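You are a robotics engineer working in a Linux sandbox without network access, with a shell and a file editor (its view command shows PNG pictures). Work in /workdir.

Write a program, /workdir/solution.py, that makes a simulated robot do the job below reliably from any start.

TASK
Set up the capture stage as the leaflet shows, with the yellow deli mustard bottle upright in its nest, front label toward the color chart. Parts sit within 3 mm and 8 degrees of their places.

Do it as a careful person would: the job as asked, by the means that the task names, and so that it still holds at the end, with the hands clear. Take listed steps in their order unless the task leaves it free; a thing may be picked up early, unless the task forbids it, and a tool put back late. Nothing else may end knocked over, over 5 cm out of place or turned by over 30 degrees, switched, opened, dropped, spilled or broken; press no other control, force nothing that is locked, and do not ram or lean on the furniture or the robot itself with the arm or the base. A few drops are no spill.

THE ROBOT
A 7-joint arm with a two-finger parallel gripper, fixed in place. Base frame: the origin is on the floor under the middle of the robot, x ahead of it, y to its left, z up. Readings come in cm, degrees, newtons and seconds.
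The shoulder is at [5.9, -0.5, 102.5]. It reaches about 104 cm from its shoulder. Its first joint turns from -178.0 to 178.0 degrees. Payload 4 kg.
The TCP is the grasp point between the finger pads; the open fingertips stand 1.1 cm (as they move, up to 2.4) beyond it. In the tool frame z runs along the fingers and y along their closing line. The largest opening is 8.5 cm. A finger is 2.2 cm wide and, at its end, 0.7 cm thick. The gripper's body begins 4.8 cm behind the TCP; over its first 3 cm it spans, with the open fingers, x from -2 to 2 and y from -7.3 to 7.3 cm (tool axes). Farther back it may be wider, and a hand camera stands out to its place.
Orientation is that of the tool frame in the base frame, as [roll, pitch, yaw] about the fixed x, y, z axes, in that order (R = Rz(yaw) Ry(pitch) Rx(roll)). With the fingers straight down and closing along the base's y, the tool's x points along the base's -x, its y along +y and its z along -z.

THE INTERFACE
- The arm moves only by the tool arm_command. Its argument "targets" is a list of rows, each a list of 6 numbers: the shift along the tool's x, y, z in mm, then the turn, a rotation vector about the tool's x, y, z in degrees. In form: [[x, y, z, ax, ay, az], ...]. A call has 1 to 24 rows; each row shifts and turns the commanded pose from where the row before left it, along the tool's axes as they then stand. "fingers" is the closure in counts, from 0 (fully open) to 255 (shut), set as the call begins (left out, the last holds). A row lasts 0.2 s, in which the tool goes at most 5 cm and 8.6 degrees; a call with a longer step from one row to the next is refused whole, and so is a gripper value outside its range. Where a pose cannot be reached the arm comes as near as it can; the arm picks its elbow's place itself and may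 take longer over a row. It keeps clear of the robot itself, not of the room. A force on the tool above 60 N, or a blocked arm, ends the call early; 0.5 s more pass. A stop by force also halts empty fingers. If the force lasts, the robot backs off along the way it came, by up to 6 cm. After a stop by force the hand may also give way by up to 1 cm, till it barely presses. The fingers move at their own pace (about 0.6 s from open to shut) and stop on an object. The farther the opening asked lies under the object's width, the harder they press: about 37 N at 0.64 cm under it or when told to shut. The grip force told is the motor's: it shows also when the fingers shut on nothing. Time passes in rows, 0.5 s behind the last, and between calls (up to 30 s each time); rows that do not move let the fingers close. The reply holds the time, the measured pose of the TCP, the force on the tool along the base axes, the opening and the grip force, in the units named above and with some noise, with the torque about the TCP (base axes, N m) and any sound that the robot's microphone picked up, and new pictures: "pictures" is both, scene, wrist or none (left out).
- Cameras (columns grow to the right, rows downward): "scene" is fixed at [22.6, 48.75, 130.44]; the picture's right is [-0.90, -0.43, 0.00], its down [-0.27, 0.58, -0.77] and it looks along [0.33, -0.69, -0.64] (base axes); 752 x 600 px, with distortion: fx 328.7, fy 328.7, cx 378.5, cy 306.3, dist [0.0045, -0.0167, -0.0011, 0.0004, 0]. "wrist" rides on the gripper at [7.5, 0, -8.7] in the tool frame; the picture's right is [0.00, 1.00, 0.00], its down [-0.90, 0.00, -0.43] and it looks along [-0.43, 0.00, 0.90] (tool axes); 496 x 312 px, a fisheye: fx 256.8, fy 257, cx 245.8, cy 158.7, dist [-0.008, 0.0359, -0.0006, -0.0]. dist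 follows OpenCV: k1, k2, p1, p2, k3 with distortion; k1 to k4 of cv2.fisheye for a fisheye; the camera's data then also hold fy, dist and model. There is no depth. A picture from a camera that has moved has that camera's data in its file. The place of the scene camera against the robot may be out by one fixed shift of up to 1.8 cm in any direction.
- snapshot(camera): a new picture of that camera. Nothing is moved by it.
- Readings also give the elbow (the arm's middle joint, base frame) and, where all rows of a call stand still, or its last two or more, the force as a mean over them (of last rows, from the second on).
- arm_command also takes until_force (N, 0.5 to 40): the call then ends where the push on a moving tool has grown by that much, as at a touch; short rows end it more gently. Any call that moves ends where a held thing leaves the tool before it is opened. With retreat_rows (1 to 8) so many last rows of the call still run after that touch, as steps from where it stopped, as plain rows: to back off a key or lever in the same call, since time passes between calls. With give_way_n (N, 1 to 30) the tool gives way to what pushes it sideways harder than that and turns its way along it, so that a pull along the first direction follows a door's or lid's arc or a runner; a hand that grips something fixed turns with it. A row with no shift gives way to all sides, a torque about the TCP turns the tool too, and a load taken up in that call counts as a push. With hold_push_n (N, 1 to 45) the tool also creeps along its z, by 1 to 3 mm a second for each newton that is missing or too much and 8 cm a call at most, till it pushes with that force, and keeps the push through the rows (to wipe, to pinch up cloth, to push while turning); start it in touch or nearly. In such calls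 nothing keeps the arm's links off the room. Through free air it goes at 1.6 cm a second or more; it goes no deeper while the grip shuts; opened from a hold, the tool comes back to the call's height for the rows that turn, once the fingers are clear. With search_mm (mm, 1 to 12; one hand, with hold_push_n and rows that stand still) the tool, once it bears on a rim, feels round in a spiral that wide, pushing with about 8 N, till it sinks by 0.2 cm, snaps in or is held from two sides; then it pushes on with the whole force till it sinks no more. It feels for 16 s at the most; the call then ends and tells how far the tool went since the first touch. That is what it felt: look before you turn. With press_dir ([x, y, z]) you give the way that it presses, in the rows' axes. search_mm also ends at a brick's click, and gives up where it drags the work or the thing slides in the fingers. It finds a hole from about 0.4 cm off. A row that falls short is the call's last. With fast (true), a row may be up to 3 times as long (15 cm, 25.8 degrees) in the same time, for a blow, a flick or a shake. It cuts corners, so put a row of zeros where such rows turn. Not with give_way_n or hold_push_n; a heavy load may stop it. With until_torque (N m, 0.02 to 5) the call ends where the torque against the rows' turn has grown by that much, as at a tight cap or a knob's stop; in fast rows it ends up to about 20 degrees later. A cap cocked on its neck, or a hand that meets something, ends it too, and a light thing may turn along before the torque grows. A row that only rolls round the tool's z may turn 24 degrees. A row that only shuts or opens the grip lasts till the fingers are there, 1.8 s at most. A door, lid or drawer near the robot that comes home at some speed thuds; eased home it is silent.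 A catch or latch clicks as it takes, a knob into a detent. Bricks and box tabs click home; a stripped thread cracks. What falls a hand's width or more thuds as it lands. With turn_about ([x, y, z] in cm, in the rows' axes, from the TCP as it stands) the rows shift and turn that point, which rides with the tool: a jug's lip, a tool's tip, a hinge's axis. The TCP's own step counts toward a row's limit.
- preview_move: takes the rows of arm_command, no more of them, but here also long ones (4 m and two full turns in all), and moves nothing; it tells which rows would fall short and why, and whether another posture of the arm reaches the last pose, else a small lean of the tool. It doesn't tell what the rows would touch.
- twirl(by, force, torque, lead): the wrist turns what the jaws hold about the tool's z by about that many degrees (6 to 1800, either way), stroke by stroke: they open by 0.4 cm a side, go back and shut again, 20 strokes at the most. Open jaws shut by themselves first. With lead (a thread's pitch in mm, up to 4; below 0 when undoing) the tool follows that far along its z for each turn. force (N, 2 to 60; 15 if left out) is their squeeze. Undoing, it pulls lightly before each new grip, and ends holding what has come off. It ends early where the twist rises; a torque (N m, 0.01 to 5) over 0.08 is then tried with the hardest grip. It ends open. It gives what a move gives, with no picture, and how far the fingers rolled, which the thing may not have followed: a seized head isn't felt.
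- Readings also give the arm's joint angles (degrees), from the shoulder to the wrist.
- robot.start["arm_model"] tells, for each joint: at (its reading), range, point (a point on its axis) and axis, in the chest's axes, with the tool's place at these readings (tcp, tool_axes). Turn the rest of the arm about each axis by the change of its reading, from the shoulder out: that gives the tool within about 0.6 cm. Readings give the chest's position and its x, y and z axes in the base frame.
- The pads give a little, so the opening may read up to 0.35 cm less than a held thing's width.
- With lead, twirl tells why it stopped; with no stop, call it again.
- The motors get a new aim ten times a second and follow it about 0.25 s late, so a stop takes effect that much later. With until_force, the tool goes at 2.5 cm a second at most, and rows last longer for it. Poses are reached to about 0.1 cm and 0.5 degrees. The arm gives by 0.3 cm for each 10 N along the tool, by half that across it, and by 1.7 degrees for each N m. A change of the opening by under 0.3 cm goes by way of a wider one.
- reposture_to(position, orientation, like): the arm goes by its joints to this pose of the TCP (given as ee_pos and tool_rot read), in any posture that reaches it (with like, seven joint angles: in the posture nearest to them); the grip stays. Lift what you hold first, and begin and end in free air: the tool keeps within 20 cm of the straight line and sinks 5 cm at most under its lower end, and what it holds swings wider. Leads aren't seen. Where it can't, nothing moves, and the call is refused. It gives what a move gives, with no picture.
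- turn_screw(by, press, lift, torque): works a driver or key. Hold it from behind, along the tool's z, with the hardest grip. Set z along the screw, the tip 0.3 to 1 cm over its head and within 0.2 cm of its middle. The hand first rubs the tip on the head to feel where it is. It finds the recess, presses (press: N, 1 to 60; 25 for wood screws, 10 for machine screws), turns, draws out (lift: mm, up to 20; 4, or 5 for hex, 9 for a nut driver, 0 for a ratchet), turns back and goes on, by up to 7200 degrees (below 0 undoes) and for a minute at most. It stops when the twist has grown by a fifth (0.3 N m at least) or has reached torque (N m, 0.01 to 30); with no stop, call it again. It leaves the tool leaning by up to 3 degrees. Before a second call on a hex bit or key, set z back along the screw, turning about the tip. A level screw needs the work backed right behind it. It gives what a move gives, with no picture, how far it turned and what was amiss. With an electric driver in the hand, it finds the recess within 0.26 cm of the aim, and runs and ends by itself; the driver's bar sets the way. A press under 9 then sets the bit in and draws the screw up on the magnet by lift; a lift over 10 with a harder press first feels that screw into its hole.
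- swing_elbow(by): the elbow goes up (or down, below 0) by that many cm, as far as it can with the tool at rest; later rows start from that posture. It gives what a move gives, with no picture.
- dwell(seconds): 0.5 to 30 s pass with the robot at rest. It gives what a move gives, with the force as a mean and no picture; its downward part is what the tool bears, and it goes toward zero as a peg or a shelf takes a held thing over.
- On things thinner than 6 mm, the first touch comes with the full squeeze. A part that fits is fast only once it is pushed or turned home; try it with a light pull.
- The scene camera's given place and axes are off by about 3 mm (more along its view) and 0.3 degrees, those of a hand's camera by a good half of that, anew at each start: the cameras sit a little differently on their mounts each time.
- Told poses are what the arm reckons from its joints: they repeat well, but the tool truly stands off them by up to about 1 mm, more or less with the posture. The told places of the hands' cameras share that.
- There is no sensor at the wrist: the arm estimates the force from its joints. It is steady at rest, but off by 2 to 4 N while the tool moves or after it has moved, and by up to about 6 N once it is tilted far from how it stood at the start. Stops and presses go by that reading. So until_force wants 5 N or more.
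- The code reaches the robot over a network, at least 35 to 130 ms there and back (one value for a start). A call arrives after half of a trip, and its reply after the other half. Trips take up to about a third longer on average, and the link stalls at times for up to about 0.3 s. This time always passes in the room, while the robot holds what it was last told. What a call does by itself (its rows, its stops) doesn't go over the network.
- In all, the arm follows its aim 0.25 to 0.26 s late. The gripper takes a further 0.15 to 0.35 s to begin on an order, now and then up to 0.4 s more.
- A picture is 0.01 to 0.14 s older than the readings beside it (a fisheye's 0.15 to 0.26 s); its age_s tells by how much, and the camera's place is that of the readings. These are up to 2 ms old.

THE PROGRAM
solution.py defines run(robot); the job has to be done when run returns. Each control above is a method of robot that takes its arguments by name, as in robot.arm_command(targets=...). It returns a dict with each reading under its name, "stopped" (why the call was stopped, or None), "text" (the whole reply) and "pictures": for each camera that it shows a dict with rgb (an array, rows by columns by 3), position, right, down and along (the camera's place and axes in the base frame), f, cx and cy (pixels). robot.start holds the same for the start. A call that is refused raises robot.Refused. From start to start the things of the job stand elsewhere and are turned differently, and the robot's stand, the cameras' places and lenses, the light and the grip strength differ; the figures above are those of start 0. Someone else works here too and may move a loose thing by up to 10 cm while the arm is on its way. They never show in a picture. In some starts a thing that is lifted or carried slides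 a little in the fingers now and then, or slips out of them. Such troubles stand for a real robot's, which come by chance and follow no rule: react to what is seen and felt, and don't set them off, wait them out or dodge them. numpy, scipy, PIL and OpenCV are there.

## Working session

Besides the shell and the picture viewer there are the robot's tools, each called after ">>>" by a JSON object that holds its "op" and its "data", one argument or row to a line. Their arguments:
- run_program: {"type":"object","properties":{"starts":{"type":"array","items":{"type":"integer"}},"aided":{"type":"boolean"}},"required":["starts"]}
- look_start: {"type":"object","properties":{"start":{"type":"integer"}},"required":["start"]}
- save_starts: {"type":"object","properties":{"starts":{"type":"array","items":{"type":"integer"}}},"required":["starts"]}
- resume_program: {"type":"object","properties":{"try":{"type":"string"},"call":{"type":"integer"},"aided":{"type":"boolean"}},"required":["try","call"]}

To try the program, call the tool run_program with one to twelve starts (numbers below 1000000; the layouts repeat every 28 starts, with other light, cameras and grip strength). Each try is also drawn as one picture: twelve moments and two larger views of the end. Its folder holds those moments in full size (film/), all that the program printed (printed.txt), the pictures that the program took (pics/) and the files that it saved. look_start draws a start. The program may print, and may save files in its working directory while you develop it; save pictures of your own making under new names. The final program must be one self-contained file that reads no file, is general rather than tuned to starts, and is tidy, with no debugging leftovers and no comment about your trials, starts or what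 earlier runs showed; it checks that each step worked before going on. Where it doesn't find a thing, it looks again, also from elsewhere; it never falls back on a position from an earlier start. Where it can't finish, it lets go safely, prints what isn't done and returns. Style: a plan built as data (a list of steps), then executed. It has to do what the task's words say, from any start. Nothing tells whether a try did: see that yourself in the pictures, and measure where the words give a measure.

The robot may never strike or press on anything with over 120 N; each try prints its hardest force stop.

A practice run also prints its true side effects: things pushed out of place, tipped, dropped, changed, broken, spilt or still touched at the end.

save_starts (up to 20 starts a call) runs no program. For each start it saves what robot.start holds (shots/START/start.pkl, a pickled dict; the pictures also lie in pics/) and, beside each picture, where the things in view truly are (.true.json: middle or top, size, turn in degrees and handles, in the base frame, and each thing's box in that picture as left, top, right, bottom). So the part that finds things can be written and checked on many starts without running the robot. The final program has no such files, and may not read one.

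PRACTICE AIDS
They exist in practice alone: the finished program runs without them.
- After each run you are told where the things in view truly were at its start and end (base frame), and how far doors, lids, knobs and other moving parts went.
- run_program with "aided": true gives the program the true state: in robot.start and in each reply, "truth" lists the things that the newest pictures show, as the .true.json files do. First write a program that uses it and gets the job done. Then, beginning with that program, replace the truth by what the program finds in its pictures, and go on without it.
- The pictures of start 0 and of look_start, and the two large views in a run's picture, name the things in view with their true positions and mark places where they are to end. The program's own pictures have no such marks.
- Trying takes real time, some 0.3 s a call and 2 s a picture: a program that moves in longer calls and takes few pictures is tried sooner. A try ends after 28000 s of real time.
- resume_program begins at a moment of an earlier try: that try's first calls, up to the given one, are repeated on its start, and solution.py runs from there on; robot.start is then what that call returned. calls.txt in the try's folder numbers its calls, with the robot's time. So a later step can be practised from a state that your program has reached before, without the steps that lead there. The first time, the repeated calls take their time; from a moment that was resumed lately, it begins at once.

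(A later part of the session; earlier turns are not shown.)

```bash
cd /workdir && cat src/d_planning.py src/e_arm.py
```

```text
# ---------------------------------------------------------------- planning

SHOULDER = np.array([6.0, 0.0, 102.5])
UPPER_ARM, FOREARM, WRIST_TO_TCP = 42.08, 31.43, 31.0
LONGEST_REACH, SHORTEST_REACH = 72.3, 28.0
LEANS = 0, 5, -5, 10, -10, 18, -18, 25, -25, 32, -32, 40, -40, 47, -47
PICK_GAP, RELEASE_GAP = 1.6, 0.8     # how much wider than the part the fingers open
APPROACH = 5.0                       # the hand comes straight down to a part from this height
ROW_TURN = 7.5                       # degrees in one row of a move


def hand_pose(position, spin, lean=(0, 0)):
    """The fingers point down, the camera is on the side of `spin`; then the hand leans about its x and y."""
    return shift(*position) @ turn(z=spin) @ DOWN @ turn(*lean)


def spin_and_lean(pose):
    level = swing_to(pose[:3, 2], -UP) @ pose
    return heading(level[:3, 0]), turn_of(inverse(level) @ pose)[:2]


def to_wrist(pose):
    return pose[:3, 3] - WRIST_TO_TCP * pose[:3, 2] - SHOULDER


def wrist_angles(pose):
    """The twist, bend and roll of the wrist with the elbow straight up."""
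    reach = np.clip(np.linalg.norm(to_wrist(pose)), 12, UPPER_ARM + FOREARM)
    out = unit(to_wrist(pose))
    side = unit(np.cross(UP, out))
    dip = np.arccos(min(1, (FOREARM ** 2 + reach ** 2 - UPPER_ARM ** 2) / (2 * FOREARM * reach)))
    forearm = out * np.cos(dip) - np.cross(out, side) * np.sin(dip)
    hinge = unit(np.cross(forearm, pose[:3, 2]))
    roll = np.degrees(np.arctan2(hinge @ pose[:3, 0], -hinge @ pose[:3, 1]))
    return angle_between(hinge, side), angle_between(forearm, pose[:3, 2]), roll


def strain(pose):
    """0 where the arm is at ease in this pose; it grows toward the arm's limits."""
    reach = np.linalg.norm(to_wrist(pose))
    if not SHORTEST_REACH < reach < LONGEST_REACH + 0.01:
        return np.inf
    twist, bend, _ = wrist_angles(pose)
    if twist > 85 or not 9 < bend < 113:
        return np.inf
    return float(2 * ramp(reach, 68, 72) + 2 * ramp(twist, 45, 85) + 2 * ramp(bend, 25, 9))


def rolls(pose, other=None):
    """The (cost, roll) of the wrist's two ways round to the pose, with the turn between that and another roll."""
    roll = wrist_angles(pose)[2]
    return [(float(np.interp(abs(way), (150, 180, 195, 205), (0, 1.5, 3, 50))) + abs(way - (way if other is None else other)) / 100, way)
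            for way in (roll, roll - 360 * np.sign(roll))]


def within_reach(pose):
    """The pose, drawn level toward the robot as far as the arm's length asks."""
    wrist = to_wrist(pose)
    excess = np.hypot(*wrist[:2]) - np.sqrt(max(LONGEST_REACH ** 2 - wrist[2] ** 2, 0))
    return shift(*-max(excess, 0) * unit(wrist[:2])) @ pose


def line(start, end, step):
    """Poses after start up to end, the shortest way."""
    travel, twist = end[:3, 3] - start[:3, 3], turn_of(inverse(start) @ end)
    count = int(max(np.linalg.norm(travel) / step, np.linalg.norm(twist) / ROW_TURN)) + 1
    return [shift(*part * travel) @ start @ turn(*part * twist) for part in np.arange(1, count + 1) / count]


def spread_points(solids, spacing):
    return np.vstack([points for solid in solids
                      for points in (solid.corners[::len(solid.corners) // 30 + 1],
                                     solid.surface(spacing * max(1, solid.radius / 3.5))[0])])


@functools.lru_cache
def hand_points(opening, spacing=0.55):
    return spread_points(make_hand(min(opening, 8.5)).solids, spacing)


def swell(heights, radius):
    """The highest value within the radius round each cell."""
    size = 2 * round(radius / CELL) + 1
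    return cv2.dilate(heights, cv2.getStructuringElement(cv2.MORPH_ELLIPSE, (size, size)))


def cell_of(points):
    index = ((points[:, :2] - CELLS[0, 0, :2]) / CELL).round().astype(int)
    return tuple(np.clip(index, 0, np.array(CELLS.shape[:2]) - 1).T)


def safest_track(start, end, risk):
    """The level waypoints from start to end along which the cells' risks add up least."""
    spots = np.vstack([start, end, CELLS[::4, ::4, :2].reshape(-1, 2)])
    risks = risk[cell_of(spots)]
    a, b = KDTree(spots).query_pairs(4.6, output_type="ndarray").T
    costs = np.linalg.norm(spots[a] - spots[b], axis=1) * (risks[a] + risks[b]) + 0.01
    _, onward = dijkstra(coo_matrix((costs, (a, b)), (len(spots),) * 2), False, 1, return_predecessors=True)
    track = [0]
    while track[-1] != 1:
        track.append(onward[track[-1]] if onward[track[-1]] >= 0 else 1)
    return spots[track]


class Room:
    """The things as columns down to the table, so that from a clear pose the way straight up is clear too."""

    FLOOR_SHARE = 8                  # a gap over a floor counts so many times, since its height is well known

    def __init__(self, things):
        self.columns, self.costs = [], {}
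        for thing in things:
            for solid in thing.solids:
                corners = place(thing.pose, solid.corners)
                normals = solid.planes[:, :3] @ thing.pose[:3, :3].T
                roofs = np.c_[normals, solid.planes[:, 3] - normals @ thing.pose[:3, 3]][normals[:, 2] > 0.01]
                roofs *= self.FLOOR_SHARE if thing.deck and solid is thing.solids[0] else 1
                walls = np.insert(ConvexHull(corners[:, :2]).equations, 2, 0, axis=1)
                self.columns.append((corners.min(axis=0) * [1, 1, 0], corners.max(axis=0), np.vstack([roofs, walls])))

    def heights(self):
        """How high the things reach over each cell."""
        heights = np.full(CELLS.shape[:2], TABLE, np.float32)
        for start, end, planes in self.columns:
            (top, bottom), (left, right) = cell_of(np.array([start - CELL, end + CELL]))
            cells = np.s_[top:bottom + 1, left:right + 1]
            levels, roof = CELLS[cells] @ planes[:, :3].T + planes[:, 3], planes[:, 2] > 0
            tops = np.minimum((-levels[..., roof] / planes[roof, 2]).min(axis=-1), end[2])
            heights[cells] = np.maximum(heights[cells], tops * (levels[..., ~roof].max(axis=-1) < 0.75 * CELL))
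        return heights

    def clearance(self, points, enough=3.0):
        low, high = points.min(axis=0) - enough, points.max(axis=0) + enough
        least = min(enough, self.FLOOR_SHARE * (points[:, 2].min() - TABLE))
        for start, end, planes in self.columns:
            if least < 0:
                break
            if np.all(start < high) and np.all(end > low):
                near = points[np.all((points > start - least) & (points < end + least), axis=1)]
                least = (near @ planes[:, :3].T + planes[:, 3]).max(axis=1).min(initial=least)
        return least

    def cost(self, pose, opening, rise):
        """How awkward it is for the hand to come down by `rise` to this pose."""
        if pose[2, 2] > -0.6 or abs(pose[2, 1]) > 0.4:
            return np.inf
        key = (pose.round(2) + 0.0).tobytes(), round(opening, 1), rise
        if key not in self.costs:
            cost = (angle_between(pose[:3, 2], -UP) / 31) ** 2 + max(strain(pose), strain(shift(z=rise) @ pose))
            clearance = self.clearance(place(pose, hand_points(key[1])), 1.5) if cost < np.inf else 0
            self.costs[key] = cost + 1.5 / clearance ** 2 - 0.66 if clearance > 0.25 else np.inf
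        return self.costs[key]

    def risks(self, size, headroom, table_top):
        """For each cell, how bad it is to carry a part there: over things, high up, near an edge or hardly in reach."""
        below, beside = swell(self.heights, size + 2.5) - TABLE, swell(self.heights, 9.5) - TABLE - headroom
        edge = ndimage.distance_transform_edt(table_top) * CELL
        reach = np.linalg.norm((CELLS - SHOULDER)[..., :2], axis=-1)
        return 1 + 2 * (below > 0.2) + np.maximum(below, beside) / 1.5 + 4 * ramp(edge, 10, 2) + 20 * ramp(abs(reach - 53), 20, 30)

    def flight(self, start, end, swing, points, track, centre, margin, lowest, step):
        """Poses from above start to above end, as low as keeps the hand's `points` a margin off everything.

        The point `centre` of the hand follows the track, and the hand spins by `swing` where that is easiest."""
        (spin, lean), (_, end_lean) = spin_and_lean(start), spin_and_lean(end)
        lengths = np.r_[0, np.cumsum(np.linalg.norm(np.diff(track, axis=0), axis=1) + 1e-6)]
        turning, roof = abs(swing) + np.linalg.norm(end_lean - lean), swell(self.heights, margin + 0.5) + margin

        def lifted(pose):
            above = place(pose, points)
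            return shift(z=max((roof[cell_of(above)] - above[:, 2]).max(), 0)) @ pose

        options = []
        for window in [(0, 1), (0, 0.3), (0.2, 0.5), (0.5, 0.8), (0.7, 1)][:5 if turning > 25 else 1]:
            parts = np.linspace(0, 1, 200)
            rows = np.cumsum(np.maximum(lengths[-1] / 200 / step, turning * np.gradient(ramp(parts, *window)) / ROW_TURN) + 1e-6)
            poses = []
            for part in np.interp(np.linspace(rows[0], rows[-1], int(rows[-1]) + 2), rows, parts):
                turned = ramp(part, *window)
                pose = hand_pose((0, 0, lowest), spin + turned * swing, lean + turned * (end_lean - lean))
                at = np.array([np.interp(part * lengths[-1], lengths, values) for values in track.T])
                poses.append(lifted(within_reach(lifted(shift(*at - place(pose, centre)[:2]) @ pose))))
            needed = ndimage.maximum_filter1d([pose[2, 3] for pose in poses], 3)
            needed[[0, -1]] = np.maximum(needed[[0, -1]], [start[2, 3], end[2, 3]])
            apart = abs(np.subtract.outer(*[np.arange(len(poses))] * 2))
            heights = (needed - 0.75 * step * apart).max(axis=1)
            poses = [within_reach(shift(z=height - pose[2, 3]) @ pose) for pose, height in zip(poses, heights)]
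            options.append((sum((pose[2, 3] - heights.min()) / 3 + 1 + min(strain(pose), 40) for pose in poses), poses))
        return min(options, key=lambda option: option[0])[1]


@dataclass
class Move:
    """A grip on a part, as the hand's pose in the part's frame, the wrist's roll for it, and where the part is to go."""
    cost: float
    grip: np.ndarray
    width: float
    roll: float
    goal: np.ndarray


@functools.lru_cache
def grips(part, up):
    """The (cost, grip, width) of each way to take the part while `up`, in its frame, points up; the handiest first."""
    found, up = [], np.array(up)
    for hold in part.holds:
        tips = patch((-1.1, 1.1), (-hold.width / 2 - 0.7, hold.width / 2 + 0.7), (hold.bite, hold.bite), 2)
        for angle, side, lean in itertools.product(hold.headings, hold.sides, LEANS):
            pads = turn(z=angle) @ shift(side, 0, hold.height) @ DOWN
            across, slant, along = -up @ pads[:3, :3]
            if abs(slant) > 0.4:
                continue
            pads = pads @ turn(y=np.degrees(np.arctan2(across, along)) + lean)
            for axis, floor in ((UP, hold.floor), (up, (part.corners @ up).min() + 0.1)):
                pads = shift(*axis * max(floor - (place(pads, tips) @ axis).min(), 0)) @ pads
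            grip = pads @ shift(z=hold.bite - 1.1 - finger_drop(hold.width))
            hand = hand_points(round(hold.width + PICK_GAP, 1), 1.0)
            if up[2] > 0.99 or part.distance(np.eye(4), place(grip, hand)).min() > 0.1:
                found.append((hold.cost + 1.5 * abs(side) + (5 * slant) ** 2, abs(lean), grip, hold.width))
    return [(cost, grip, width) for cost, _, grip, width in sorted(found, key=lambda find: find[0] + (find[1] / 22) ** 2)]


def best_move(part, start, goals, room, rise, limit=np.inf):
    """The least awkward move of the part from start to one of the goals, where it must come down by `rise`."""
    best = None
    for cost, grip, width in grips(part, tuple(start[2, :3].round(2))):
        cost += room.cost(start @ grip, width + PICK_GAP, APPROACH) if cost < limit else 0
        for goal in goals if cost < limit else []:
            total = cost + room.cost(goal @ grip, width + RELEASE_GAP, rise)
            if total < limit:
                winding, roll = min((first + min(rolls(goal @ grip, roll))[0], roll) for first, roll in rolls(start @ grip))
                if total + winding < limit:
                    best, limit = Move(total + winding, grip, width, roll, goal), total + winding
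    return best


# ---------------------------------------------------------------- the arm

class Trouble(Exception):
    """Something did not go as planned."""


class FellShort(Trouble):
    """The arm did not get to a pose."""


class Arm:
    """Every move starts from the measured pose, so that what the joints lag behind does not add up."""

    def __init__(self, robot):
        self.robot, self.reading = robot, robot.start
        self.width = None                          # of what the fingers hold

    @property
    def pose(self):
        pose = shift(*self.reading["ee_pos"])
        pose[:3, :3] = Rotation.from_euler("xyz", self.reading["tool_rot"], degrees=True).as_matrix()
        return pose

    @property
    def opening(self):
        return self.reading["opening"]

    @property
    def roll(self):
        """The wrist's roll as it would be with the elbow straight up, counted on past half a turn."""
        joint = self.reading["joint angles"][6]
        return joint + wrap(wrist_angles(self.pose)[2] - joint)

    def command(self, rows, **options):
        self.reading = self.robot.arm_command(targets=[[float(value) for value in row] for row in rows], **options)
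        if self.width and self.opening < self.width - 0.7:
            self.width = None
            raise Trouble("it slipped out of the grip")

    def follow(self, poses, **options):
        """Moves through the poses. False if a touch ended the move."""
        steps = [inverse(a) @ b for a, b in zip([self.pose, *poses], poses)]
        rows = [[*step[:3, 3] * 10, *turn_of(step)] for step in steps]
        for first in range(0, len(rows), 24):
            self.command(rows[first:first + 24], **options)
            if self.reading["stopped"]:
                return False
            left = inverse(self.pose) @ poses[:first + 24][-1]
            if np.linalg.norm(left[:3, 3]) > 2 or np.linalg.norm(turn_of(left)) > 6:
                raise FellShort("the arm fell short of its pose")
        return True

    def sweep(self, poses):
        """A move through free air, slowing down at its end."""
        poses = [pose for a, b in zip([self.pose, *poses], poses) for pose in line(a, b, 4.5)]
        if not self.follow([*poses, poses[-1]]):
            raise Trouble(f"the arm was stopped ({self.reading['stopped']})")

    def go(self, pose, step=3.0):
        self.sweep([within_reach(pose) for pose in line(self.pose, pose, step)])

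    def feel(self, pose, step, force=9):
        """A slow, straight move that ends at a touch. True if there was none."""
        return self.follow(line(self.pose, pose, step), until_force=force)

    def open(self, opening):
        self.width = None
        self.command([[0] * 6], fingers=int(np.clip(30 * (8.5 - opening), 0, 255)))

    def close(self):
        self.command([[0] * 6], fingers=255)
        self.command([[0] * 6])

    def picture(self):
        self.command([[0] * 6], pictures="wrist")
        return self.reading["pictures"]["wrist"]

    def swing(self, pose, roll):
        """How far the hand must spin on its way to the pose, for the wrist to end at this roll."""
        swing = wrap(spin_and_lean(pose)[0] - spin_and_lean(self.pose)[0])
        plain_roll = self.roll + swing - wrap(heading(to_wrist(pose)) - heading(to_wrist(self.pose)))
        return swing + 360 * round((roll - plain_roll) / 360)

    def is_awkward(self):
        _, shoulder, swivel, _, twist, bend, _ = self.reading["joint angles"]
        return shoulder < -25 or abs(swivel) > 45 or abs(twist) > 110 or bend < 0

    def straighten(self, pose):
        """Takes the pose, high above the table, with the elbow straight up."""
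        _, bend, roll = wrist_angles(pose)
        self.reading = self.robot.reposture_to(
            position=pose[:3, 3].tolist(),
            orientation=Rotation.from_matrix(pose[:3, :3]).as_euler("xyz", degrees=True).tolist(),
            like=[float(heading(to_wrist(pose))), 5.0, 0.0, 100.0, 0.0, float(bend), float(roll)])
```

```bash
cd /workdir && cat src/f_job.py
```

```text
# ---------------------------------------------------------------- the job

@dataclass
class Step:
    """A part, the place of its origin on the stage, and how far it slides down into that place."""
    part: str
    place: tuple
    depth: float


# The stage's x runs to the right and its y to the back, as seen from the arrow at its front.
PLAN = [Step("riser", (0, -0.5, PLATE), 1.2),
        Step("nest", (0, -0.5, PLATE + 3), 1.15),
        Step("matt ball", (-7.8, 8, PLATE), 1.7),
        Step("mirror ball", (7.8, 8, PLATE), 1.7),
        Step("orange cube", (-7.8, 2, PLATE), 1.1),
        Step("blue cube", (7.8, 2, PLATE), 1.1),
        Step("green cube", (7.8, -7.8, PLATE), 1.1),
        Step("red cube", (-7.8, -7.8, PLATE), 1.1),
        Step("bottle", (0, -0.5, PLATE + 4.6), 1.5),
        Step("chart", (0, -7.8, PLATE), 1.0)]

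HIGH = 107.0
HOME = hand_pose((46, 14, HIGH), 10, (0, 28))
# (ahead, left, lean) of the hand, from the stage's middle, for a first and for a second look over the table
ROUNDS = [[(-16, 32, 25), (-6, 20, 42), (-6, -20, 42), (-16, -32, 25), (-16, 0, 25)],
          [(-14, -18, 15), (-2, -34, 35), (-2, 0, 35), (-2, 36, 35), (-14, 46, 20), (-14, 18, 15)]]
FOUND = 0.5                                        # the likeness at which a thing counts as seen
SURE = 0.3                                         # the lead at which its prints count as read
DETOUR = 10                                        # the cost of one more move
TRIES = 12                                         # moves that one step may take
NUDGES = [(0, 0), (0, 0), *((radius * np.cos(angle), radius * np.sin(angle))
                            for radius, first in ((0.18, 0), (0.33, 0.5)) for angle in first + np.arange(6) * np.pi / 3)]


def nearest_twin(thing, pose, other):
    return min(twins(thing, pose), key=lambda twin: np.linalg.norm(turn_of(inverse(other) @ twin)))


def gap(thing, a, b):
    """How far apart two poses of the thing are, in cm and in degrees."""
    apart = np.linalg.norm(place(a, thing.middle) - place(b, thing.middle))
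    if not thing.symmetry:
        return apart, angle_between(a[:3, 2], b[:3, 2])
    return apart, np.linalg.norm(turn_of(inverse(a) @ nearest_twin(thing, b, a)))


def poses_at(spot, lies=(np.eye(4),)):
    return [shift(*spot) @ turn(z=angle) @ lie for lie in lies for angle in range(0, 360, 30)]


class Job:
    def __init__(self, robot):
        self.arm = Arm(robot)
        things = [make_stage(), make_leaflet(), make_board(), make_rest(), make_bottle(), make_chart(),
                  *map(make_cube, CUBE_COLOURS), make_nest(), make_riser(),
                  make_ball("matt ball", "matt"), make_ball("mirror ball", "shiny")]
        self.things = {thing.name: thing for thing in things}
        self.stage = self.things["stage"]
        self.mount, self.table_colour, self.table = np.eye(4), None, None
        self.held = self.grip = None               # the part in the hand, and the hand's pose in its frame
        self.seated = set()
        self.rounds = itertools.cycle(ROUNDS)
        self.troubles = Trouble, robot.Refused

    def others(self, *but):
        return [thing for thing in self.things.values() if thing.pose is not None and thing not in (*but, self.held)]

    def loose_parts(self, *but):
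        return [thing for thing in self.others(*but, *self.seated) if thing.holds]

    # -------- getting about

    def way_to(self, pose, roll):
        """A part is carried low, slowly and round things; the empty hand goes straight and higher."""
        room, start = Room(self.others()), self.arm.pose
        points, swing = hand_points(round(self.arm.opening, 1), 1.0), self.arm.swing(pose, roll)
        if not self.held:
            track = np.array([start[:2, 3], pose[:2, 3]])
            lowest = max(min(start[2, 3], pose[2, 3]), TABLE + 14 * (np.linalg.norm(track[1] - track[0]) > 12))
            return room.flight(start, pose, swing, points, track, np.zeros(3), 3.0, lowest, 3.3)
        load, centre = (place(inverse(self.grip), own) for own in (spread_points(self.held.solids, 0.8), self.held.middle))
        hanging = (load - centre) @ start[:3, :3].T
        headroom = 2 - hanging[:, 2].min() - centre @ start[2, :3]
        risks = room.risks(np.linalg.norm(hanging[:, :2], axis=1).max(), headroom, self.table.table_top)
        track = safest_track(place(start, centre)[:2], place(pose, centre)[:2], risks)
        return room.flight(start, pose, swing, np.vstack([points, load]), track, centre, 1.5, TABLE, 2.0)

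    def travel(self, pose, roll=None):
        """Goes up, across and down to the pose, clear of everything."""
        roll = min(rolls(pose, self.arm.roll))[1] if roll is None else roll
        for tries_left in (2, 1, 0):
            try:
                first, *across = self.way_to(pose, roll)
                if first[2, 3] > self.arm.pose[2, 3] + 0.7:
                    self.arm.go(first, 2.0)
                self.arm.sweep(across)
                return self.arm.go(pose, 2.0) if across[-1][2, 3] > pose[2, 3] + 0.1 else None
            except FellShort:
                if not tries_left:
                    raise

    def rise(self):
        """Lifts the empty hand high above everything and brings the arm into an easy posture."""
        self.arm.go(shift(z=max(0, HIGH - self.arm.pose[2, 3])) @ self.arm.pose)
        if self.arm.is_awkward() or abs(self.arm.roll) > 175:
            self.arm.straighten(HOME)

    # -------- looking

    def look(self):
        picture = self.arm.picture()
        covers = [(make_hand(round(self.arm.opening, 1), False), self.arm.pose)]
        if self.held:
            covers.append((self.held, self.arm.pose @ inverse(self.grip)))
        return View(picture, self.mount, covers, self.table_colour)

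    def look_from(self, pose):
        """A look with the empty hand open, from a pose where it has room for that."""
        self.travel(pose)
        if self.arm.opening < 8:
            self.arm.open(8.5)
        return self.look()

    def look_at(self, point, along=np.zeros(3), unlike=(), distance=26):
        """A look at the point from a free place: along the given direction, and unlike the earlier views."""
        room, options = Room(self.others()), []
        for spin, lean in itertools.product(range(0, 360, 20), (-25, -15, 0, 12, 25, 40)):
            hand = hand_pose((0, 0, 0), spin, (0, lean))
            ray = (hand @ LENS @ turn(x=8))[:3, 2]
            eye = point - distance * ray
            pose = shift(*eye - (hand @ LENS)[:3, 3]) @ hand
            cost = strain(pose) + min(rolls(pose, self.arm.roll))[0] / 2 + abs(lean) / 60 - 6 * ray @ along
            cost += sum(5 * ramp(angle_between(ray, point - view.eye), 55, 0) for view in unlike)
            cost += 5 * any(thing.blocks(thing.pose, eye, (point - 5 * ray)[None], 1.0, 1.0)[0] for thing in self.others())
            options.append((cost, pose))
        for cost, pose in sorted(options, key=lambda option: option[0]):
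            if cost < np.inf and room.clearance(place(pose, hand_points(8.5))) > 2.5:
                return self.look_from(pose)
        raise Trouble("there is no free place to look from")

    def look_round(self):
        """Pictures of the whole table from high up; each round is taken from other places than the last."""
        self.rise()
        x, y, _ = HOME[:3, 3] + [14, 0, 0] if self.stage.pose is None else self.stage.pose[:3, 3]
        places = [((x + ahead, y + left, HIGH), lean) for ahead, left, lean in next(self.rounds)]
        return [self.look_from(within_reach(hand_pose(at, heading(at) / 2, (0, lean)))) for at, lean in places]

    def note(self, thing, pose, views):
        """Notes where the thing is and, by its prints, which way it faces."""
        thing.pose = pose
        if thing.prints:
            thing.pose, thing.lead = facing(thing, pose, views, self.others(thing), min(thing.lead, SURE))

    def search(self, thing, survey):
        """Seeks the thing all over the survey and notes where it is, if it is there."""
        others, rest, like = self.others(thing), self.things["parts rest"].pose, 0
        if thing.name == "chart" and rest is not None:
            poses = [settle(thing, rest @ shift(end, 0, 0.9), survey.views, others) for end in (-6, 6)]
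            like, pose = max(((likeness(thing, pose, survey.views, others), pose) for pose in poses), key=lambda find: find[0])
        if like < 0.35:
            like, pose = survey.best(thing, others, np.arange(-130, -49, 4) if thing.name == "leaflet" else None)
            if like < (0.35 if thing.deck else FOUND):
                return
        thing.lead = 0.0
        self.note(thing, pose, survey.views)

    def take_stock(self):
        """Finds all the things, and calibrates the camera on the stage's grid."""
        self.rise()
        self.arm.straighten(HOME)
        views = [self.look()]
        self.search(self.stage, Survey(views))
        for _ in ROUNDS:
            views += self.look_round()
            self.table = Survey(views)
            for thing in self.things.values():
                if thing.pose is None or thing is self.stage:
                    self.search(thing, self.table)
            if all(thing.pose is not None for thing in self.things.values()):
                break
        if self.stage.pose is None:
            raise Trouble("the stage is not to be seen")
        self.table_colour = np.median([view.table_colour for view in views], axis=0)
        middle = self.stage.pose[:2, 3]
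        for spin, height in (95, 23), (-95, 23):
            views.append(self.look_from(hand_pose((*middle - 4 * unit(middle), TABLE + height), heading(middle) + spin, (0, 5))))
        self.mount = calibrate(self.stage, views, self.others(self.stage))
        self.note(self.stage, self.stage.pose, views)
        for thing in self.others(self.stage):
            thing.pose = settle(thing, thing.pose, views, self.others(thing))

    def confirm(self, part, views):
        """Measures the part anew, where it was or nearby. False if the views do not show it."""
        others = self.others(part)
        pose = settle(part, part.pose, views, others)
        like = likeness(part, pose, views, others)
        if like < FOUND + 0.15:
            x, y, _ = place(part.pose, part.middle)
            other_like, other_pose = Survey(views, ((x - 16, x + 16), (y - 16, y + 16))).best(part, others)
            if other_like > max(like + 0.1, FOUND):
                like, pose, part.lead = other_like, other_pose, 0.0
        if like > FOUND:
            self.note(part, pose, views)
        return like > FOUND

    def inspect(self, part):
        """Looks from three sides at where the part is thought to be, and at its neighbours. True if it is there."""
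        views = []
        for _ in range(3):
            views.append(self.look_at(place(part.pose, part.middle), unlike=views, distance=28))
        if not self.confirm(part, views):
            return False
        for other in self.loose_parts(part):
            if sum(view.sees(place(other.pose, other.corners), self.others(other)).all() for view in views) > 1:
                self.confirm(other, views)
        return True

    def find(self, part):
        """Looks for a part that is not where it was thought to be: first round that place, then all over the table."""
        rounds_left = len(ROUNDS)
        while part.pose is None or not self.inspect(part):
            part.pose = None
            if not rounds_left:
                raise Trouble("it is not to be seen")
            self.search(part, Survey(self.look_round()))
            rounds_left -= 1

    def read_prints(self, part):
        """Looks at the part from more sides till it is clear which way it faces. A tipped part may be stood up first."""
        views = []
        while part.prints and part.lead < SURE - 0.05 and len(views) < 3:
            views.append(self.look_at(place(part.pose, part.middle), -part.pose[:3, :3] @ part.prints[0][2], views))
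            if not self.confirm(part, views):
                return self.find(part)

    def measure_grip(self, view):
        """Measures how the part sits in the fingers: as before, or slid and swung between the pads."""
        part, hand = self.held, self.arm.pose
        pose, pads = hand @ inverse(self.grip), hand @ shift(z=1)
        firm = fit(part, pose, [view], [], np.array([0.3, 0.1, 0.01, 0.3, 1, 2]), pads, (5, 3, 2, 1.5))
        votes = edge_votes(part, firm, [view], [])
        finds = [((votes - 0.47).sum(), votes, firm)]
        for swing in (0, -20, 20, -40, 40):
            if swing and part.symmetry and max(votes.sum() / (len(votes) + 3) for _, votes, _ in finds[:2]) > 0.7:
                break
            swung = pads @ turn(y=swing) @ inverse(pads) @ pose
            slid = fit(part, swung, [view], [], np.array([1, 0.1, 1, 0.5, 8, 2]), pads, (14, 10, 7, 4, 2.5, 1.5))
            votes = edge_votes(part, slid, [view], [])
            finds.append(((votes - 0.55 - abs(swing) / 800).sum(), votes, slid))
        _, votes, pose = max(finds, key=lambda find: find[0])
        if votes.sum() < 0.4 * len(votes):
            raise Trouble("it does not sit in the fingers as it should")
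        self.grip, view.covers[-1] = inverse(pose) @ hand, (part, pose)

    def measure_stage(self, views):
        """Measures the stage anew; the parts on it go with it."""
        others, before = self.others(self.stage), self.stage.pose
        pose = fit(self.stage, before, views, others, np.array([0.2, 0.2, 0.02, 0, 0, 1]), reaches=(6, 4, 2.5, 1.5))
        for part in self.seated:
            part.pose = pose @ inverse(before) @ part.pose
        self.stage.pose = pose

    def sits(self, step, views):
        """Whether the views show the step's part in its place, and facing the right way."""
        part, goal = self.things[step.part], self.goal(step)
        others = self.others(part)
        pose = fit(part, goal, views, others, np.array([0.5, 0.5, 0.01, 0, 0, 5 if part.symmetry else 0]), reaches=(5, 3, 2, 1.5))
        apart, turned = gap(part, facing(part, pose, views, others, SURE)[0] if part.prints else pose, goal)
        return apart < 0.3 and turned < 7 and likeness(part, pose, views, others) > 0.35

    def check(self, step, views):
        """Makes sure, with more looks if need be, that the step's part sits in its place; if not, finds it."""
        part, closer = self.things[step.part], []
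        while not self.sits(step, closer or views):
            if len(closer) == 3:
                self.seated.discard(part)
                return self.find(part)
            closer.append(self.look_at(place(self.goal(step), part.middle), unlike=closer))
            self.measure_stage(closer)
        part.pose = self.goal(step)
        self.seated.add(part)

    def check_all(self, plan):
        """A last look at the stage from three sides. What lies under a part that sits right sits right too."""
        views = []
        for along in self.stage.pose[:3, 1], self.stage.pose[:3, 0], -self.stage.pose[:3, 0]:
            views.append(self.look_at(place(self.stage.pose, 6 * UP), along, views, 36))
        self.measure_stage(views)
        for step in {step.place[:2]: step for step in plan}.values():
            self.check(step, views)

    # -------- handling

    def goal(self, step):
        return self.stage.pose @ shift(*step.place)

    def pick(self, part, move):
        """Takes the part. False if it turned out to be elsewhere, so that the move must be planned anew."""
        planned = part.pose
        self.arm.open(min(self.arm.opening, move.width + PICK_GAP))
        self.travel(shift(z=APPROACH) @ planned @ move.grip, move.roll)
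        if abs(self.arm.opening - move.width - PICK_GAP) > 0.3:
            self.arm.open(move.width + PICK_GAP)
        if not self.confirm(part, [self.look()]):
            self.find(part)
            return False
        apart, turned = gap(part, part.pose, planned)
        if apart > 0.6 or turned > 10:
            return False
        grasp = nearest_twin(part, part.pose, planned) @ move.grip
        self.arm.go(shift(z=APPROACH - 0.8) @ grasp)
        if not (self.arm.feel(shift(z=0.8) @ grasp, 0.5) and self.arm.feel(grasp, 0.3)):
            self.arm.go(shift(z=APPROACH) @ self.arm.pose)
            self.find(part)
            raise Trouble("the fingers met something on their way down")
        self.arm.close()
        if not -0.55 < self.arm.opening - move.width < 0.4:
            self.let_go(max(move.width, self.arm.opening) + RELEASE_GAP)
            self.find(part)
            raise Trouble("the fingers did not close on it as they should")
        self.held, self.grip, self.arm.width = part, move.grip @ inverse(grasp) @ self.arm.pose, self.arm.opening
        self.arm.go(shift(z=2.2) @ self.arm.pose, 0.7)
        self.measure_grip(self.look())
        return True

    def let_go(self, opening):
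        if self.held:
            self.held.pose = self.arm.pose @ inverse(self.grip)
        self.held = None
        self.arm.open(opening)
        self.arm.go(shift(z=2) @ self.arm.pose, 0.7)
        self.arm.go(shift(z=APPROACH - 2) @ self.arm.pose)

    def grasp_at(self, goal):
        """The hand's pose that brings the held part to the goal, if the hand has room there."""
        pose, points = goal @ self.grip, hand_points(round(self.arm.opening + RELEASE_GAP, 1))
        if strain(pose) == np.inf or Room(self.others()).clearance(place(shift(z=0.15) @ pose, points)) < 0.05:
            raise Trouble("it sits in the fingers so that it cannot be put there")
        return pose

    def insert(self, step, goal):
        """Lines the held part up over its place by sight and slides it home, feeling for the way if it is blocked."""
        on_stage, hover = inverse(self.stage.pose) @ goal, step.depth + 1.0
        self.travel(shift(z=hover) @ self.grasp_at(goal))
        for nudge in NUDGES:
            for _ in range(3):
                view = self.look()
                self.measure_grip(view)
                self.measure_stage([view])
                home = shift(*nudge) @ self.grasp_at(self.stage.pose @ on_stage)
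                left = inverse(self.arm.pose) @ shift(z=hover) @ home
                if np.linalg.norm(left[:3, 3]) < 0.4 and np.linalg.norm(turn_of(left)) < 3:
                    break
                self.arm.go(shift(z=hover) @ home, 1.0)
            self.arm.go(shift(z=step.depth + 0.6) @ home, 0.3)
            for height in (step.depth + 0.25, -0.15):
                if not self.arm.feel(shift(z=height) @ home, 0.2):
                    break
            if self.arm.pose[2, 3] - home[2, 3] < 0.5:
                return
            self.arm.go(shift(z=hover) @ home, 0.7)
        raise Trouble("it does not go into its place")

    def set_down(self, goal):
        """Puts the held part on the table and lets go of it."""
        part = self.held
        self.travel(shift(z=2) @ self.grasp_at(goal))
        for _ in range(3):
            self.measure_grip(self.look())
            if gap(part, self.arm.pose @ inverse(self.grip), goal)[1] < 3:
                break
            self.arm.go(shift(z=2) @ self.grasp_at(goal), 0.7)
        self.arm.go(shift(z=0.8) @ goal @ self.grip, 0.7)
        self.arm.feel(shift(z=-0.2) @ goal @ self.grip, 0.15, 7)
        self.let_go(self.arm.width + PICK_GAP)
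        part.pose = goal
        if not self.confirm(part, [self.look()]):
            self.find(part)

    def free_spots(self, part, avoid):
        """Bare places within easy reach to stand the part on, the best first; `avoid` is a point to keep away from."""
        cells = CELLS[::4, ::4].reshape(-1, 3) + TABLE * UP
        bare = ndimage.distance_transform_edt(np.pad(self.table.bare, 1))[1:-1:4, 1:-1:4].ravel() * CELL
        edge = ndimage.distance_transform_edt(self.table.table_top)[::4, ::4].ravel() * CELL
        room = np.min([thing.distance(thing.pose, cells + UP) for thing in self.others(part)], axis=0)
        size = np.linalg.norm(part.corners[:, :2], axis=1).max()
        cost = (8 * ramp(room - size, 12, 2) + 8 * ramp(np.linalg.norm(cells - avoid, axis=1), 32, 15) + 6 * ramp(edge, 14, 4)
                + abs(np.linalg.norm((cells - SHOULDER)[:, :2], axis=1) - 52) / 5
                + np.linalg.norm(cells - part.pose[:3, 3], axis=1) / 8)
        spots = []
        for k in np.argsort(cost):
            if min(bare[k], room[k]) > size + 2 and all(np.linalg.norm(cells[k] - spot) > 8 for spot in spots):
                spots.append(cells[k])
        return spots[:4]

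    def detour(self, part, room, avoid, goals=None):
        """A move that stands the part on a free spot, from where it is easily brought to the goals.

        A tipped part that cannot be stood up at once is laid down so that the next move can."""
        best, spots = None, self.free_spots(part, avoid)
        for lies, spot in itertools.product([[np.eye(4)], part.lies][:1 + is_tipped(part.pose)], spots):
            for pose in poses_at(spot, lies):
                limit = best.cost if best else np.inf
                move = best_move(part, part.pose, [pose], room, APPROACH, limit)
                onward = move and best_move(part, pose, goals or poses_at(spot), room, APPROACH, limit - move.cost)
                if onward:
                    best = dataclasses.replace(move, cost=move.cost + onward.cost)
            if best:
                break
        return best

    def next_move(self, step):
        """What to move next for this step, how, and whether that brings the step's part home."""
        part, centre = self.things[step.part], self.stage.pose[:3, 3]
        goals, tipped = twins(part, self.goal(step)), is_tipped(part.pose)

        def plain_move(*but):
            room = Room(self.others(part, *but))
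            return self.detour(part, room, centre) if tipped else best_move(part, part.pose, goals, room, step.depth + 1.5)

        plain = plain_move()
        limit = plain.cost - DETOUR if plain else np.inf
        if limit > 0:
            for thing in self.loose_parts(part, self.things["chart"]):
                near = min((part.pose[:3, 3], goals[0][:3, 3]), key=lambda point: np.linalg.norm(point - thing.pose[:3, 3]))
                freed = np.linalg.norm(near - thing.pose[:3, 3]) < 25 and plain_move(thing)
                move = freed and freed.cost < limit and self.detour(thing, Room(self.others(thing)), near)
                if move:
                    return thing, move, False
            move = not tipped and self.detour(part, Room(self.others(part)), centre, goals)
            if move and move.cost < limit:
                return part, move, False
        if plain is None:
            self.find(part)
            raise Trouble("there is no way to grip it and bring it to its place")
        return part, plain, not tipped

    def attempt(self, step):
        """One move toward the step."""
        part = self.things[step.part]
        if part.pose is None:
            self.find(part)
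        self.read_prints(part)
        moved, move, final = self.next_move(step)
        if not self.pick(moved, move):
            return
        if not final:
            return self.set_down(move.goal)
        self.insert(step, move.goal)
        self.let_go(move.width + RELEASE_GAP)
        self.check(step, [self.look()])

    def put_away(self):
        """Puts the held part on a free spot, upright if that can be."""
        part, room = self.held, Room(self.others())
        part.pose = self.arm.pose @ inverse(self.grip)
        options = [(rank + 20 * is_tipped(pose) + room.cost(pose @ self.grip, self.arm.opening + PICK_GAP, APPROACH)
                    + min(rolls(pose @ self.grip, self.arm.roll))[0], pose)
                   for rank, spot in enumerate(self.free_spots(part, self.stage.pose[:3, 3]))
                   for pose in poses_at(spot, [np.eye(4), *part.lies])]
        cost, pose = min(options, key=lambda option: option[0], default=(np.inf, None))
        if cost == np.inf:
            raise Trouble("there is no place to put it")
        self.set_down(pose)

    def lower_and_release(self):
        """Lowers whatever is still between the fingers till it bears on something, and lets go."""
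        self.arm.width = None
        self.arm.close()
        if self.arm.opening > 0.3:
            self.arm.feel(shift(z=min(TABLE + 3 - self.arm.pose[2, 3], 0)) @ self.arm.pose, 0.4, 7)
        self.let_go(self.arm.opening + RELEASE_GAP)

    def empty_hand(self):
        """After trouble, frees the hand. Gives the part that it held if that must now be sought."""
        part = self.held
        if part and self.arm.width:
            try:
                self.put_away()
            except self.troubles as trouble:
                print(f"{part.name}: {trouble}")
        if not self.held:
            return None
        self.lower_and_release()
        x, y, _ = place(part.pose, part.middle)
        part.pose, part.lead = shift(x, y, TABLE) @ turn(z=heading(part.pose[:3, 0])), 0.0
        return part

    def carry_out(self, plan):
        """Takes the steps in their order, each till its part is seen to sit, and checks the whole at the end."""
        for _ in range(3):
            for step in plan:
                for tries in itertools.count():
                    if self.things[step.part] in self.seated:
                        break
                    if tries == TRIES:
                        raise Trouble(f"{step.part}: giving up")
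                    try:
                        lost = self.empty_hand()
                        if self.arm.is_awkward():
                            self.rise()
                        if lost:
                            self.find(lost)
                        self.attempt(step)
                    except self.troubles as trouble:
                        print(f"{step.part}: {trouble}")
            self.check_all(plan)
            if len(self.seated) == len(plan):
                return


def run(robot):
    job = Job(robot)
    for action in job.take_stock, functools.partial(job.carry_out, PLAN):
        try:
            action()
        except job.troubles as trouble:
            print(trouble)
            break
    job.empty_hand()
    job.rise()
    left = [step.part for step in PLAN if job.things[step.part] not in job.seated]
    print(f"Not done: {', '.join(left)}." if left else "The stage is set up.")
```

```bash
cd /workdir && cat tmp/dev.py tmp/sum.py tmp/sub.py
```

```text
# ---- development logging
import pickle, time, sys, traceback
NAMES={'capture stage':'stage','riser block':'riser','bottle nest':'nest','deli mustard bottle':'bottle','color chart':'chart','matt reference ball':'matt ball','mirror reference ball':'mirror ball','plywood parts rest':'parts rest','small marker board':'marker board','capture stage leaflet':'leaflet',**{f'{c} marker cube':f'{c} cube' for c in ('red','green','blue','orange')}}
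np.set_printoptions(suppress=True,linewidth=200,precision=2)
LOG=open('log.txt','w'); D=dict(n=0,truth={},job=None,calls=0)
def log(*a): print(f"[{D['calls']} {D['job'].arm.reading['t']:.0f}s]",*a,file=LOG,flush=True)
def terr(t,pose):
    T=D['truth'].get(t.name)
    if T is None or pose is None: return ''
    per=360/max(t.symmetry,1); ey=(heading(pose[:,0])-T['yaw']+per/2)%per-per/2 if t.symmetry else 0
    return f"err {(place(pose,t.middle)-T['centre'])} yaw {ey:.1f} tilt {angle_between(pose[:3,2],UP):.1f}/{T['tilt']}"
def hook(cls,name,after):
    f=getattr(cls,name)
    def g(self,*a,**k):
        try: r=f(self,*a,**k)
        except Exception as e:
            if not getattr(e,'logged',0): log('EXC in',name,repr(e),D['job'].arm.reading['text'][:300].replace('\n',' | ')); e.logged=1
            raise
        after(self,r,*a,**k); return r
    setattr(cls,name,g)
def _look(self,v):
    D['n']+=1; r=self.arm.reading; D['truth']={NAMES.get(t['name'],t['name']):t for t in r.get('truth',[])}
    pickle.dump(dict(pic=v.lens,pose=self.arm.pose,opening=self.arm.opening,truth=D['truth'],mount=self.mount,table=v.table_colour,held=self.held and self.held.name,grip=self.grip,poses={n:t.pose for n,t in self.things.items()},call=D['calls']),open(f"v{D['n']}.pkl",'wb'))
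    log('look',D['n'],self.arm.pose[:3,3],'J',np.round(r['joint angles']).astype(int),'op',r['opening'])
hook(Job,'look',_look)
def _cmd(self,r,rows,**k):
    D['calls']+=1
    if self.reading['stopped'] : log('STOP',self.reading['stopped'],self.pose[:3,3],self.reading['wrist_force'])
    for key in ('sound','sounds'):
        if self.reading.get(key): log('SOUND',self.reading[key])
hook(Arm,'command',_cmd)
def _str(self,r,pose): D['calls']+=1; log('straighten',self.reading['joint angles'])
hook(Arm,'straighten',_str)
hook(Arm,'feel',lambda s,r,pose,*a,**k: log('  feel',r,s.pose[:3,3]-pose[:3,3],turn_of(s.pose@inverse(pose)),'F',s.reading['wrist_force']))
hook(Arm,'close',lambda s,r: log('  closed',s.opening,s.reading['grip_force']))
hook(Job,'search',lambda s,r,t,sv: log('search',t.name,r,t.pose is not None and f"{t.pose[:3,3]} like {likeness(t,t.pose,sv.views,s.others(t)):.2f} lead {t.lead:.2f}"))
hook(Job,'confirm',lambda s,r,t,vs: log('confirm',t.name,r,t.pose[:3,3],f"like {likeness(t,t.pose,vs,s.others(t)):.2f}",terr(t,t.pose)))
hook(Job,'take_stock',lambda s,r: log('mount',s.mount[:3,3],turn_of(s.mount),'stage',s.stage.pose[:3,3],heading(s.stage.pose[:,0])))
def _mg(s,r,v):
    p=s.arm.pose@inverse(s.grip); q=inverse(s.grip)
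    log('  grip',r,f"like {likeness(s.held,p,[v],[]):.2f}",'in tool',place(q,s.held.middle),terr(s.held,p))
hook(Job,'measure_grip',_mg)
hook(Job,'measure_stage',lambda s,r,v: log('  stage',s.stage.pose[:3,3],f'{heading(s.stage.pose[:,0]):.2f}'))
def _nm(s,r,step):
    t,m,final=r; a=spin_and_lean(t.pose@m.grip); b=spin_and_lean(m.goal@m.grip)
    log('MOVE',t.name,final,f'cost {m.cost:.1f} w {m.width} spin {a[0]:.0f}->{b[0]:.0f} lean {a[1]}->{b[1]}',t.pose[:3,3],'->',m.goal[:3,3])
hook(Job,'next_move',_nm)
def _sits(s,r,step,vs):
    t=s.things[step.part]; g=s.goal(step); p=fit(t,g,vs,s.others(t),np.array([0.5,0.5,0.01,0,0,5 if t.symmetry else 0]),reaches=(5,3,2,1.5))
    log('SITS',t.name,r,np.array(gap(t,p,g)),f"like {likeness(t,p,vs,s.others(t)):.2f}",terr(t,g))
hook(Job,'sits',_sits)
hook(Job,'__init__',lambda s,r,robot: D.update(job=s))
_run=run
def run(robot):
    t0=time.process_time()
    try: _run(robot)
    except Exception: traceback.print_exc(file=LOG); print(traceback.format_exc()[-600:])
    log('END cpu',round(time.process_time()-t0)); LOG.close()
import sys,re,glob,numpy as np
num=r'\[\s*(-?[\d.]+)\s+(-?[\d.]+)\s+(-?[\d.]+)\s*\]'
for f in sorted(glob.glob(f'runs/{sys.argv[1]}_start*/log.txt'),key=lambda f:int(f.split('start')[1].split('/')[0])):
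    L=open(f).read().split('\n'); last={}; ev=[]; held=None; g0=None; lastexc=''
    for l in L:
        c=re.match(r'\[(\d+) ',l); c=c.group(1) if c else ''
        m=re.search(r'\] (search|confirm) (.+?) (True|False) '+num,l)
        if m:
            p=np.array(m.groups()[3:],float); n=m.group(2)
            if m.group(3)=='False': ev.append(f'{c}:lost {n}')
            elif n in last and np.linalg.norm(p-last[n])>1: ev.append(f'{c}:moved {n} {np.linalg.norm(p-last[n]):.0f}')
            last[n]=p
        if re.search(r'search .* False False',l): ev.append(f'{c}:NOTFOUND '+l.split('search ')[1].split(' False')[0])
        m=re.search(r'MOVE (.+?) (True|False) cost ([\d.]+)',l)
        if m:
            held=m.group(1); g0=None
            if m.group(2)=='False': ev.append(f'{c}:aside {held}')
            if float(m.group(3))>12: ev.append(f'{c}:cost {held} {m.group(3)}')
        m=re.search(r'grip (True|False).*in tool '+num,l)
        if m:
            p=np.array(m.groups()[1:],float); last.pop(held,None)
            if m.group(1)=='False': ev.append(f'{c}:NOGRIP {held}')
            if g0 is not None and np.linalg.norm(p-g0)>.25: ev.append(f'{c}:slid {held} {(p-g0).round(1)}')
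            g0=p
        m=re.search(r'feel (True|False) '+num,l)
        if m and float(m.group(4))>.65: ev.append(f'{c}:blocked {held} {m.group(4)}')
        if 'SITS' in l and 'False' in l: ev.append(f'{c}:NOSIT {held}')
        if 'EXC' in l:
            e=re.search(r'EXC in (\w+) (\w+\(.*?\))',l); e=e.group(2)[:60] if e else l[:60]
            if e!=lastexc: ev.append(f'{c}:{held} {e}')
            lastexc=e
        if 'straighten' in l and int(c)>3: ev.append(f'{c}:straighten')
        if 'SOUND' in l: ev.append(f'{c}:'+l.split('SOUND')[1][:30])
        if 'Traceback' in l: ev.append('CRASH')
    print(f.split('/')[1],L[-2],'|','; '.join(ev))
def sub(f,pairs):
    f='/workdir/'+f; s=open(f).read()
    for a,b in pairs:
        assert s.count(a)==1,(f,a,s.count(a))
        s=s.replace(a,b)
    open(f,'w').write(s)
def between(f,a,b,new):
    f='/workdir/'+f; s=open(f).read(); i=s.index(a); j=s.index(b,i) if b else len(s)
    open(f,'w').write(s[:i]+new+s[j:])
```

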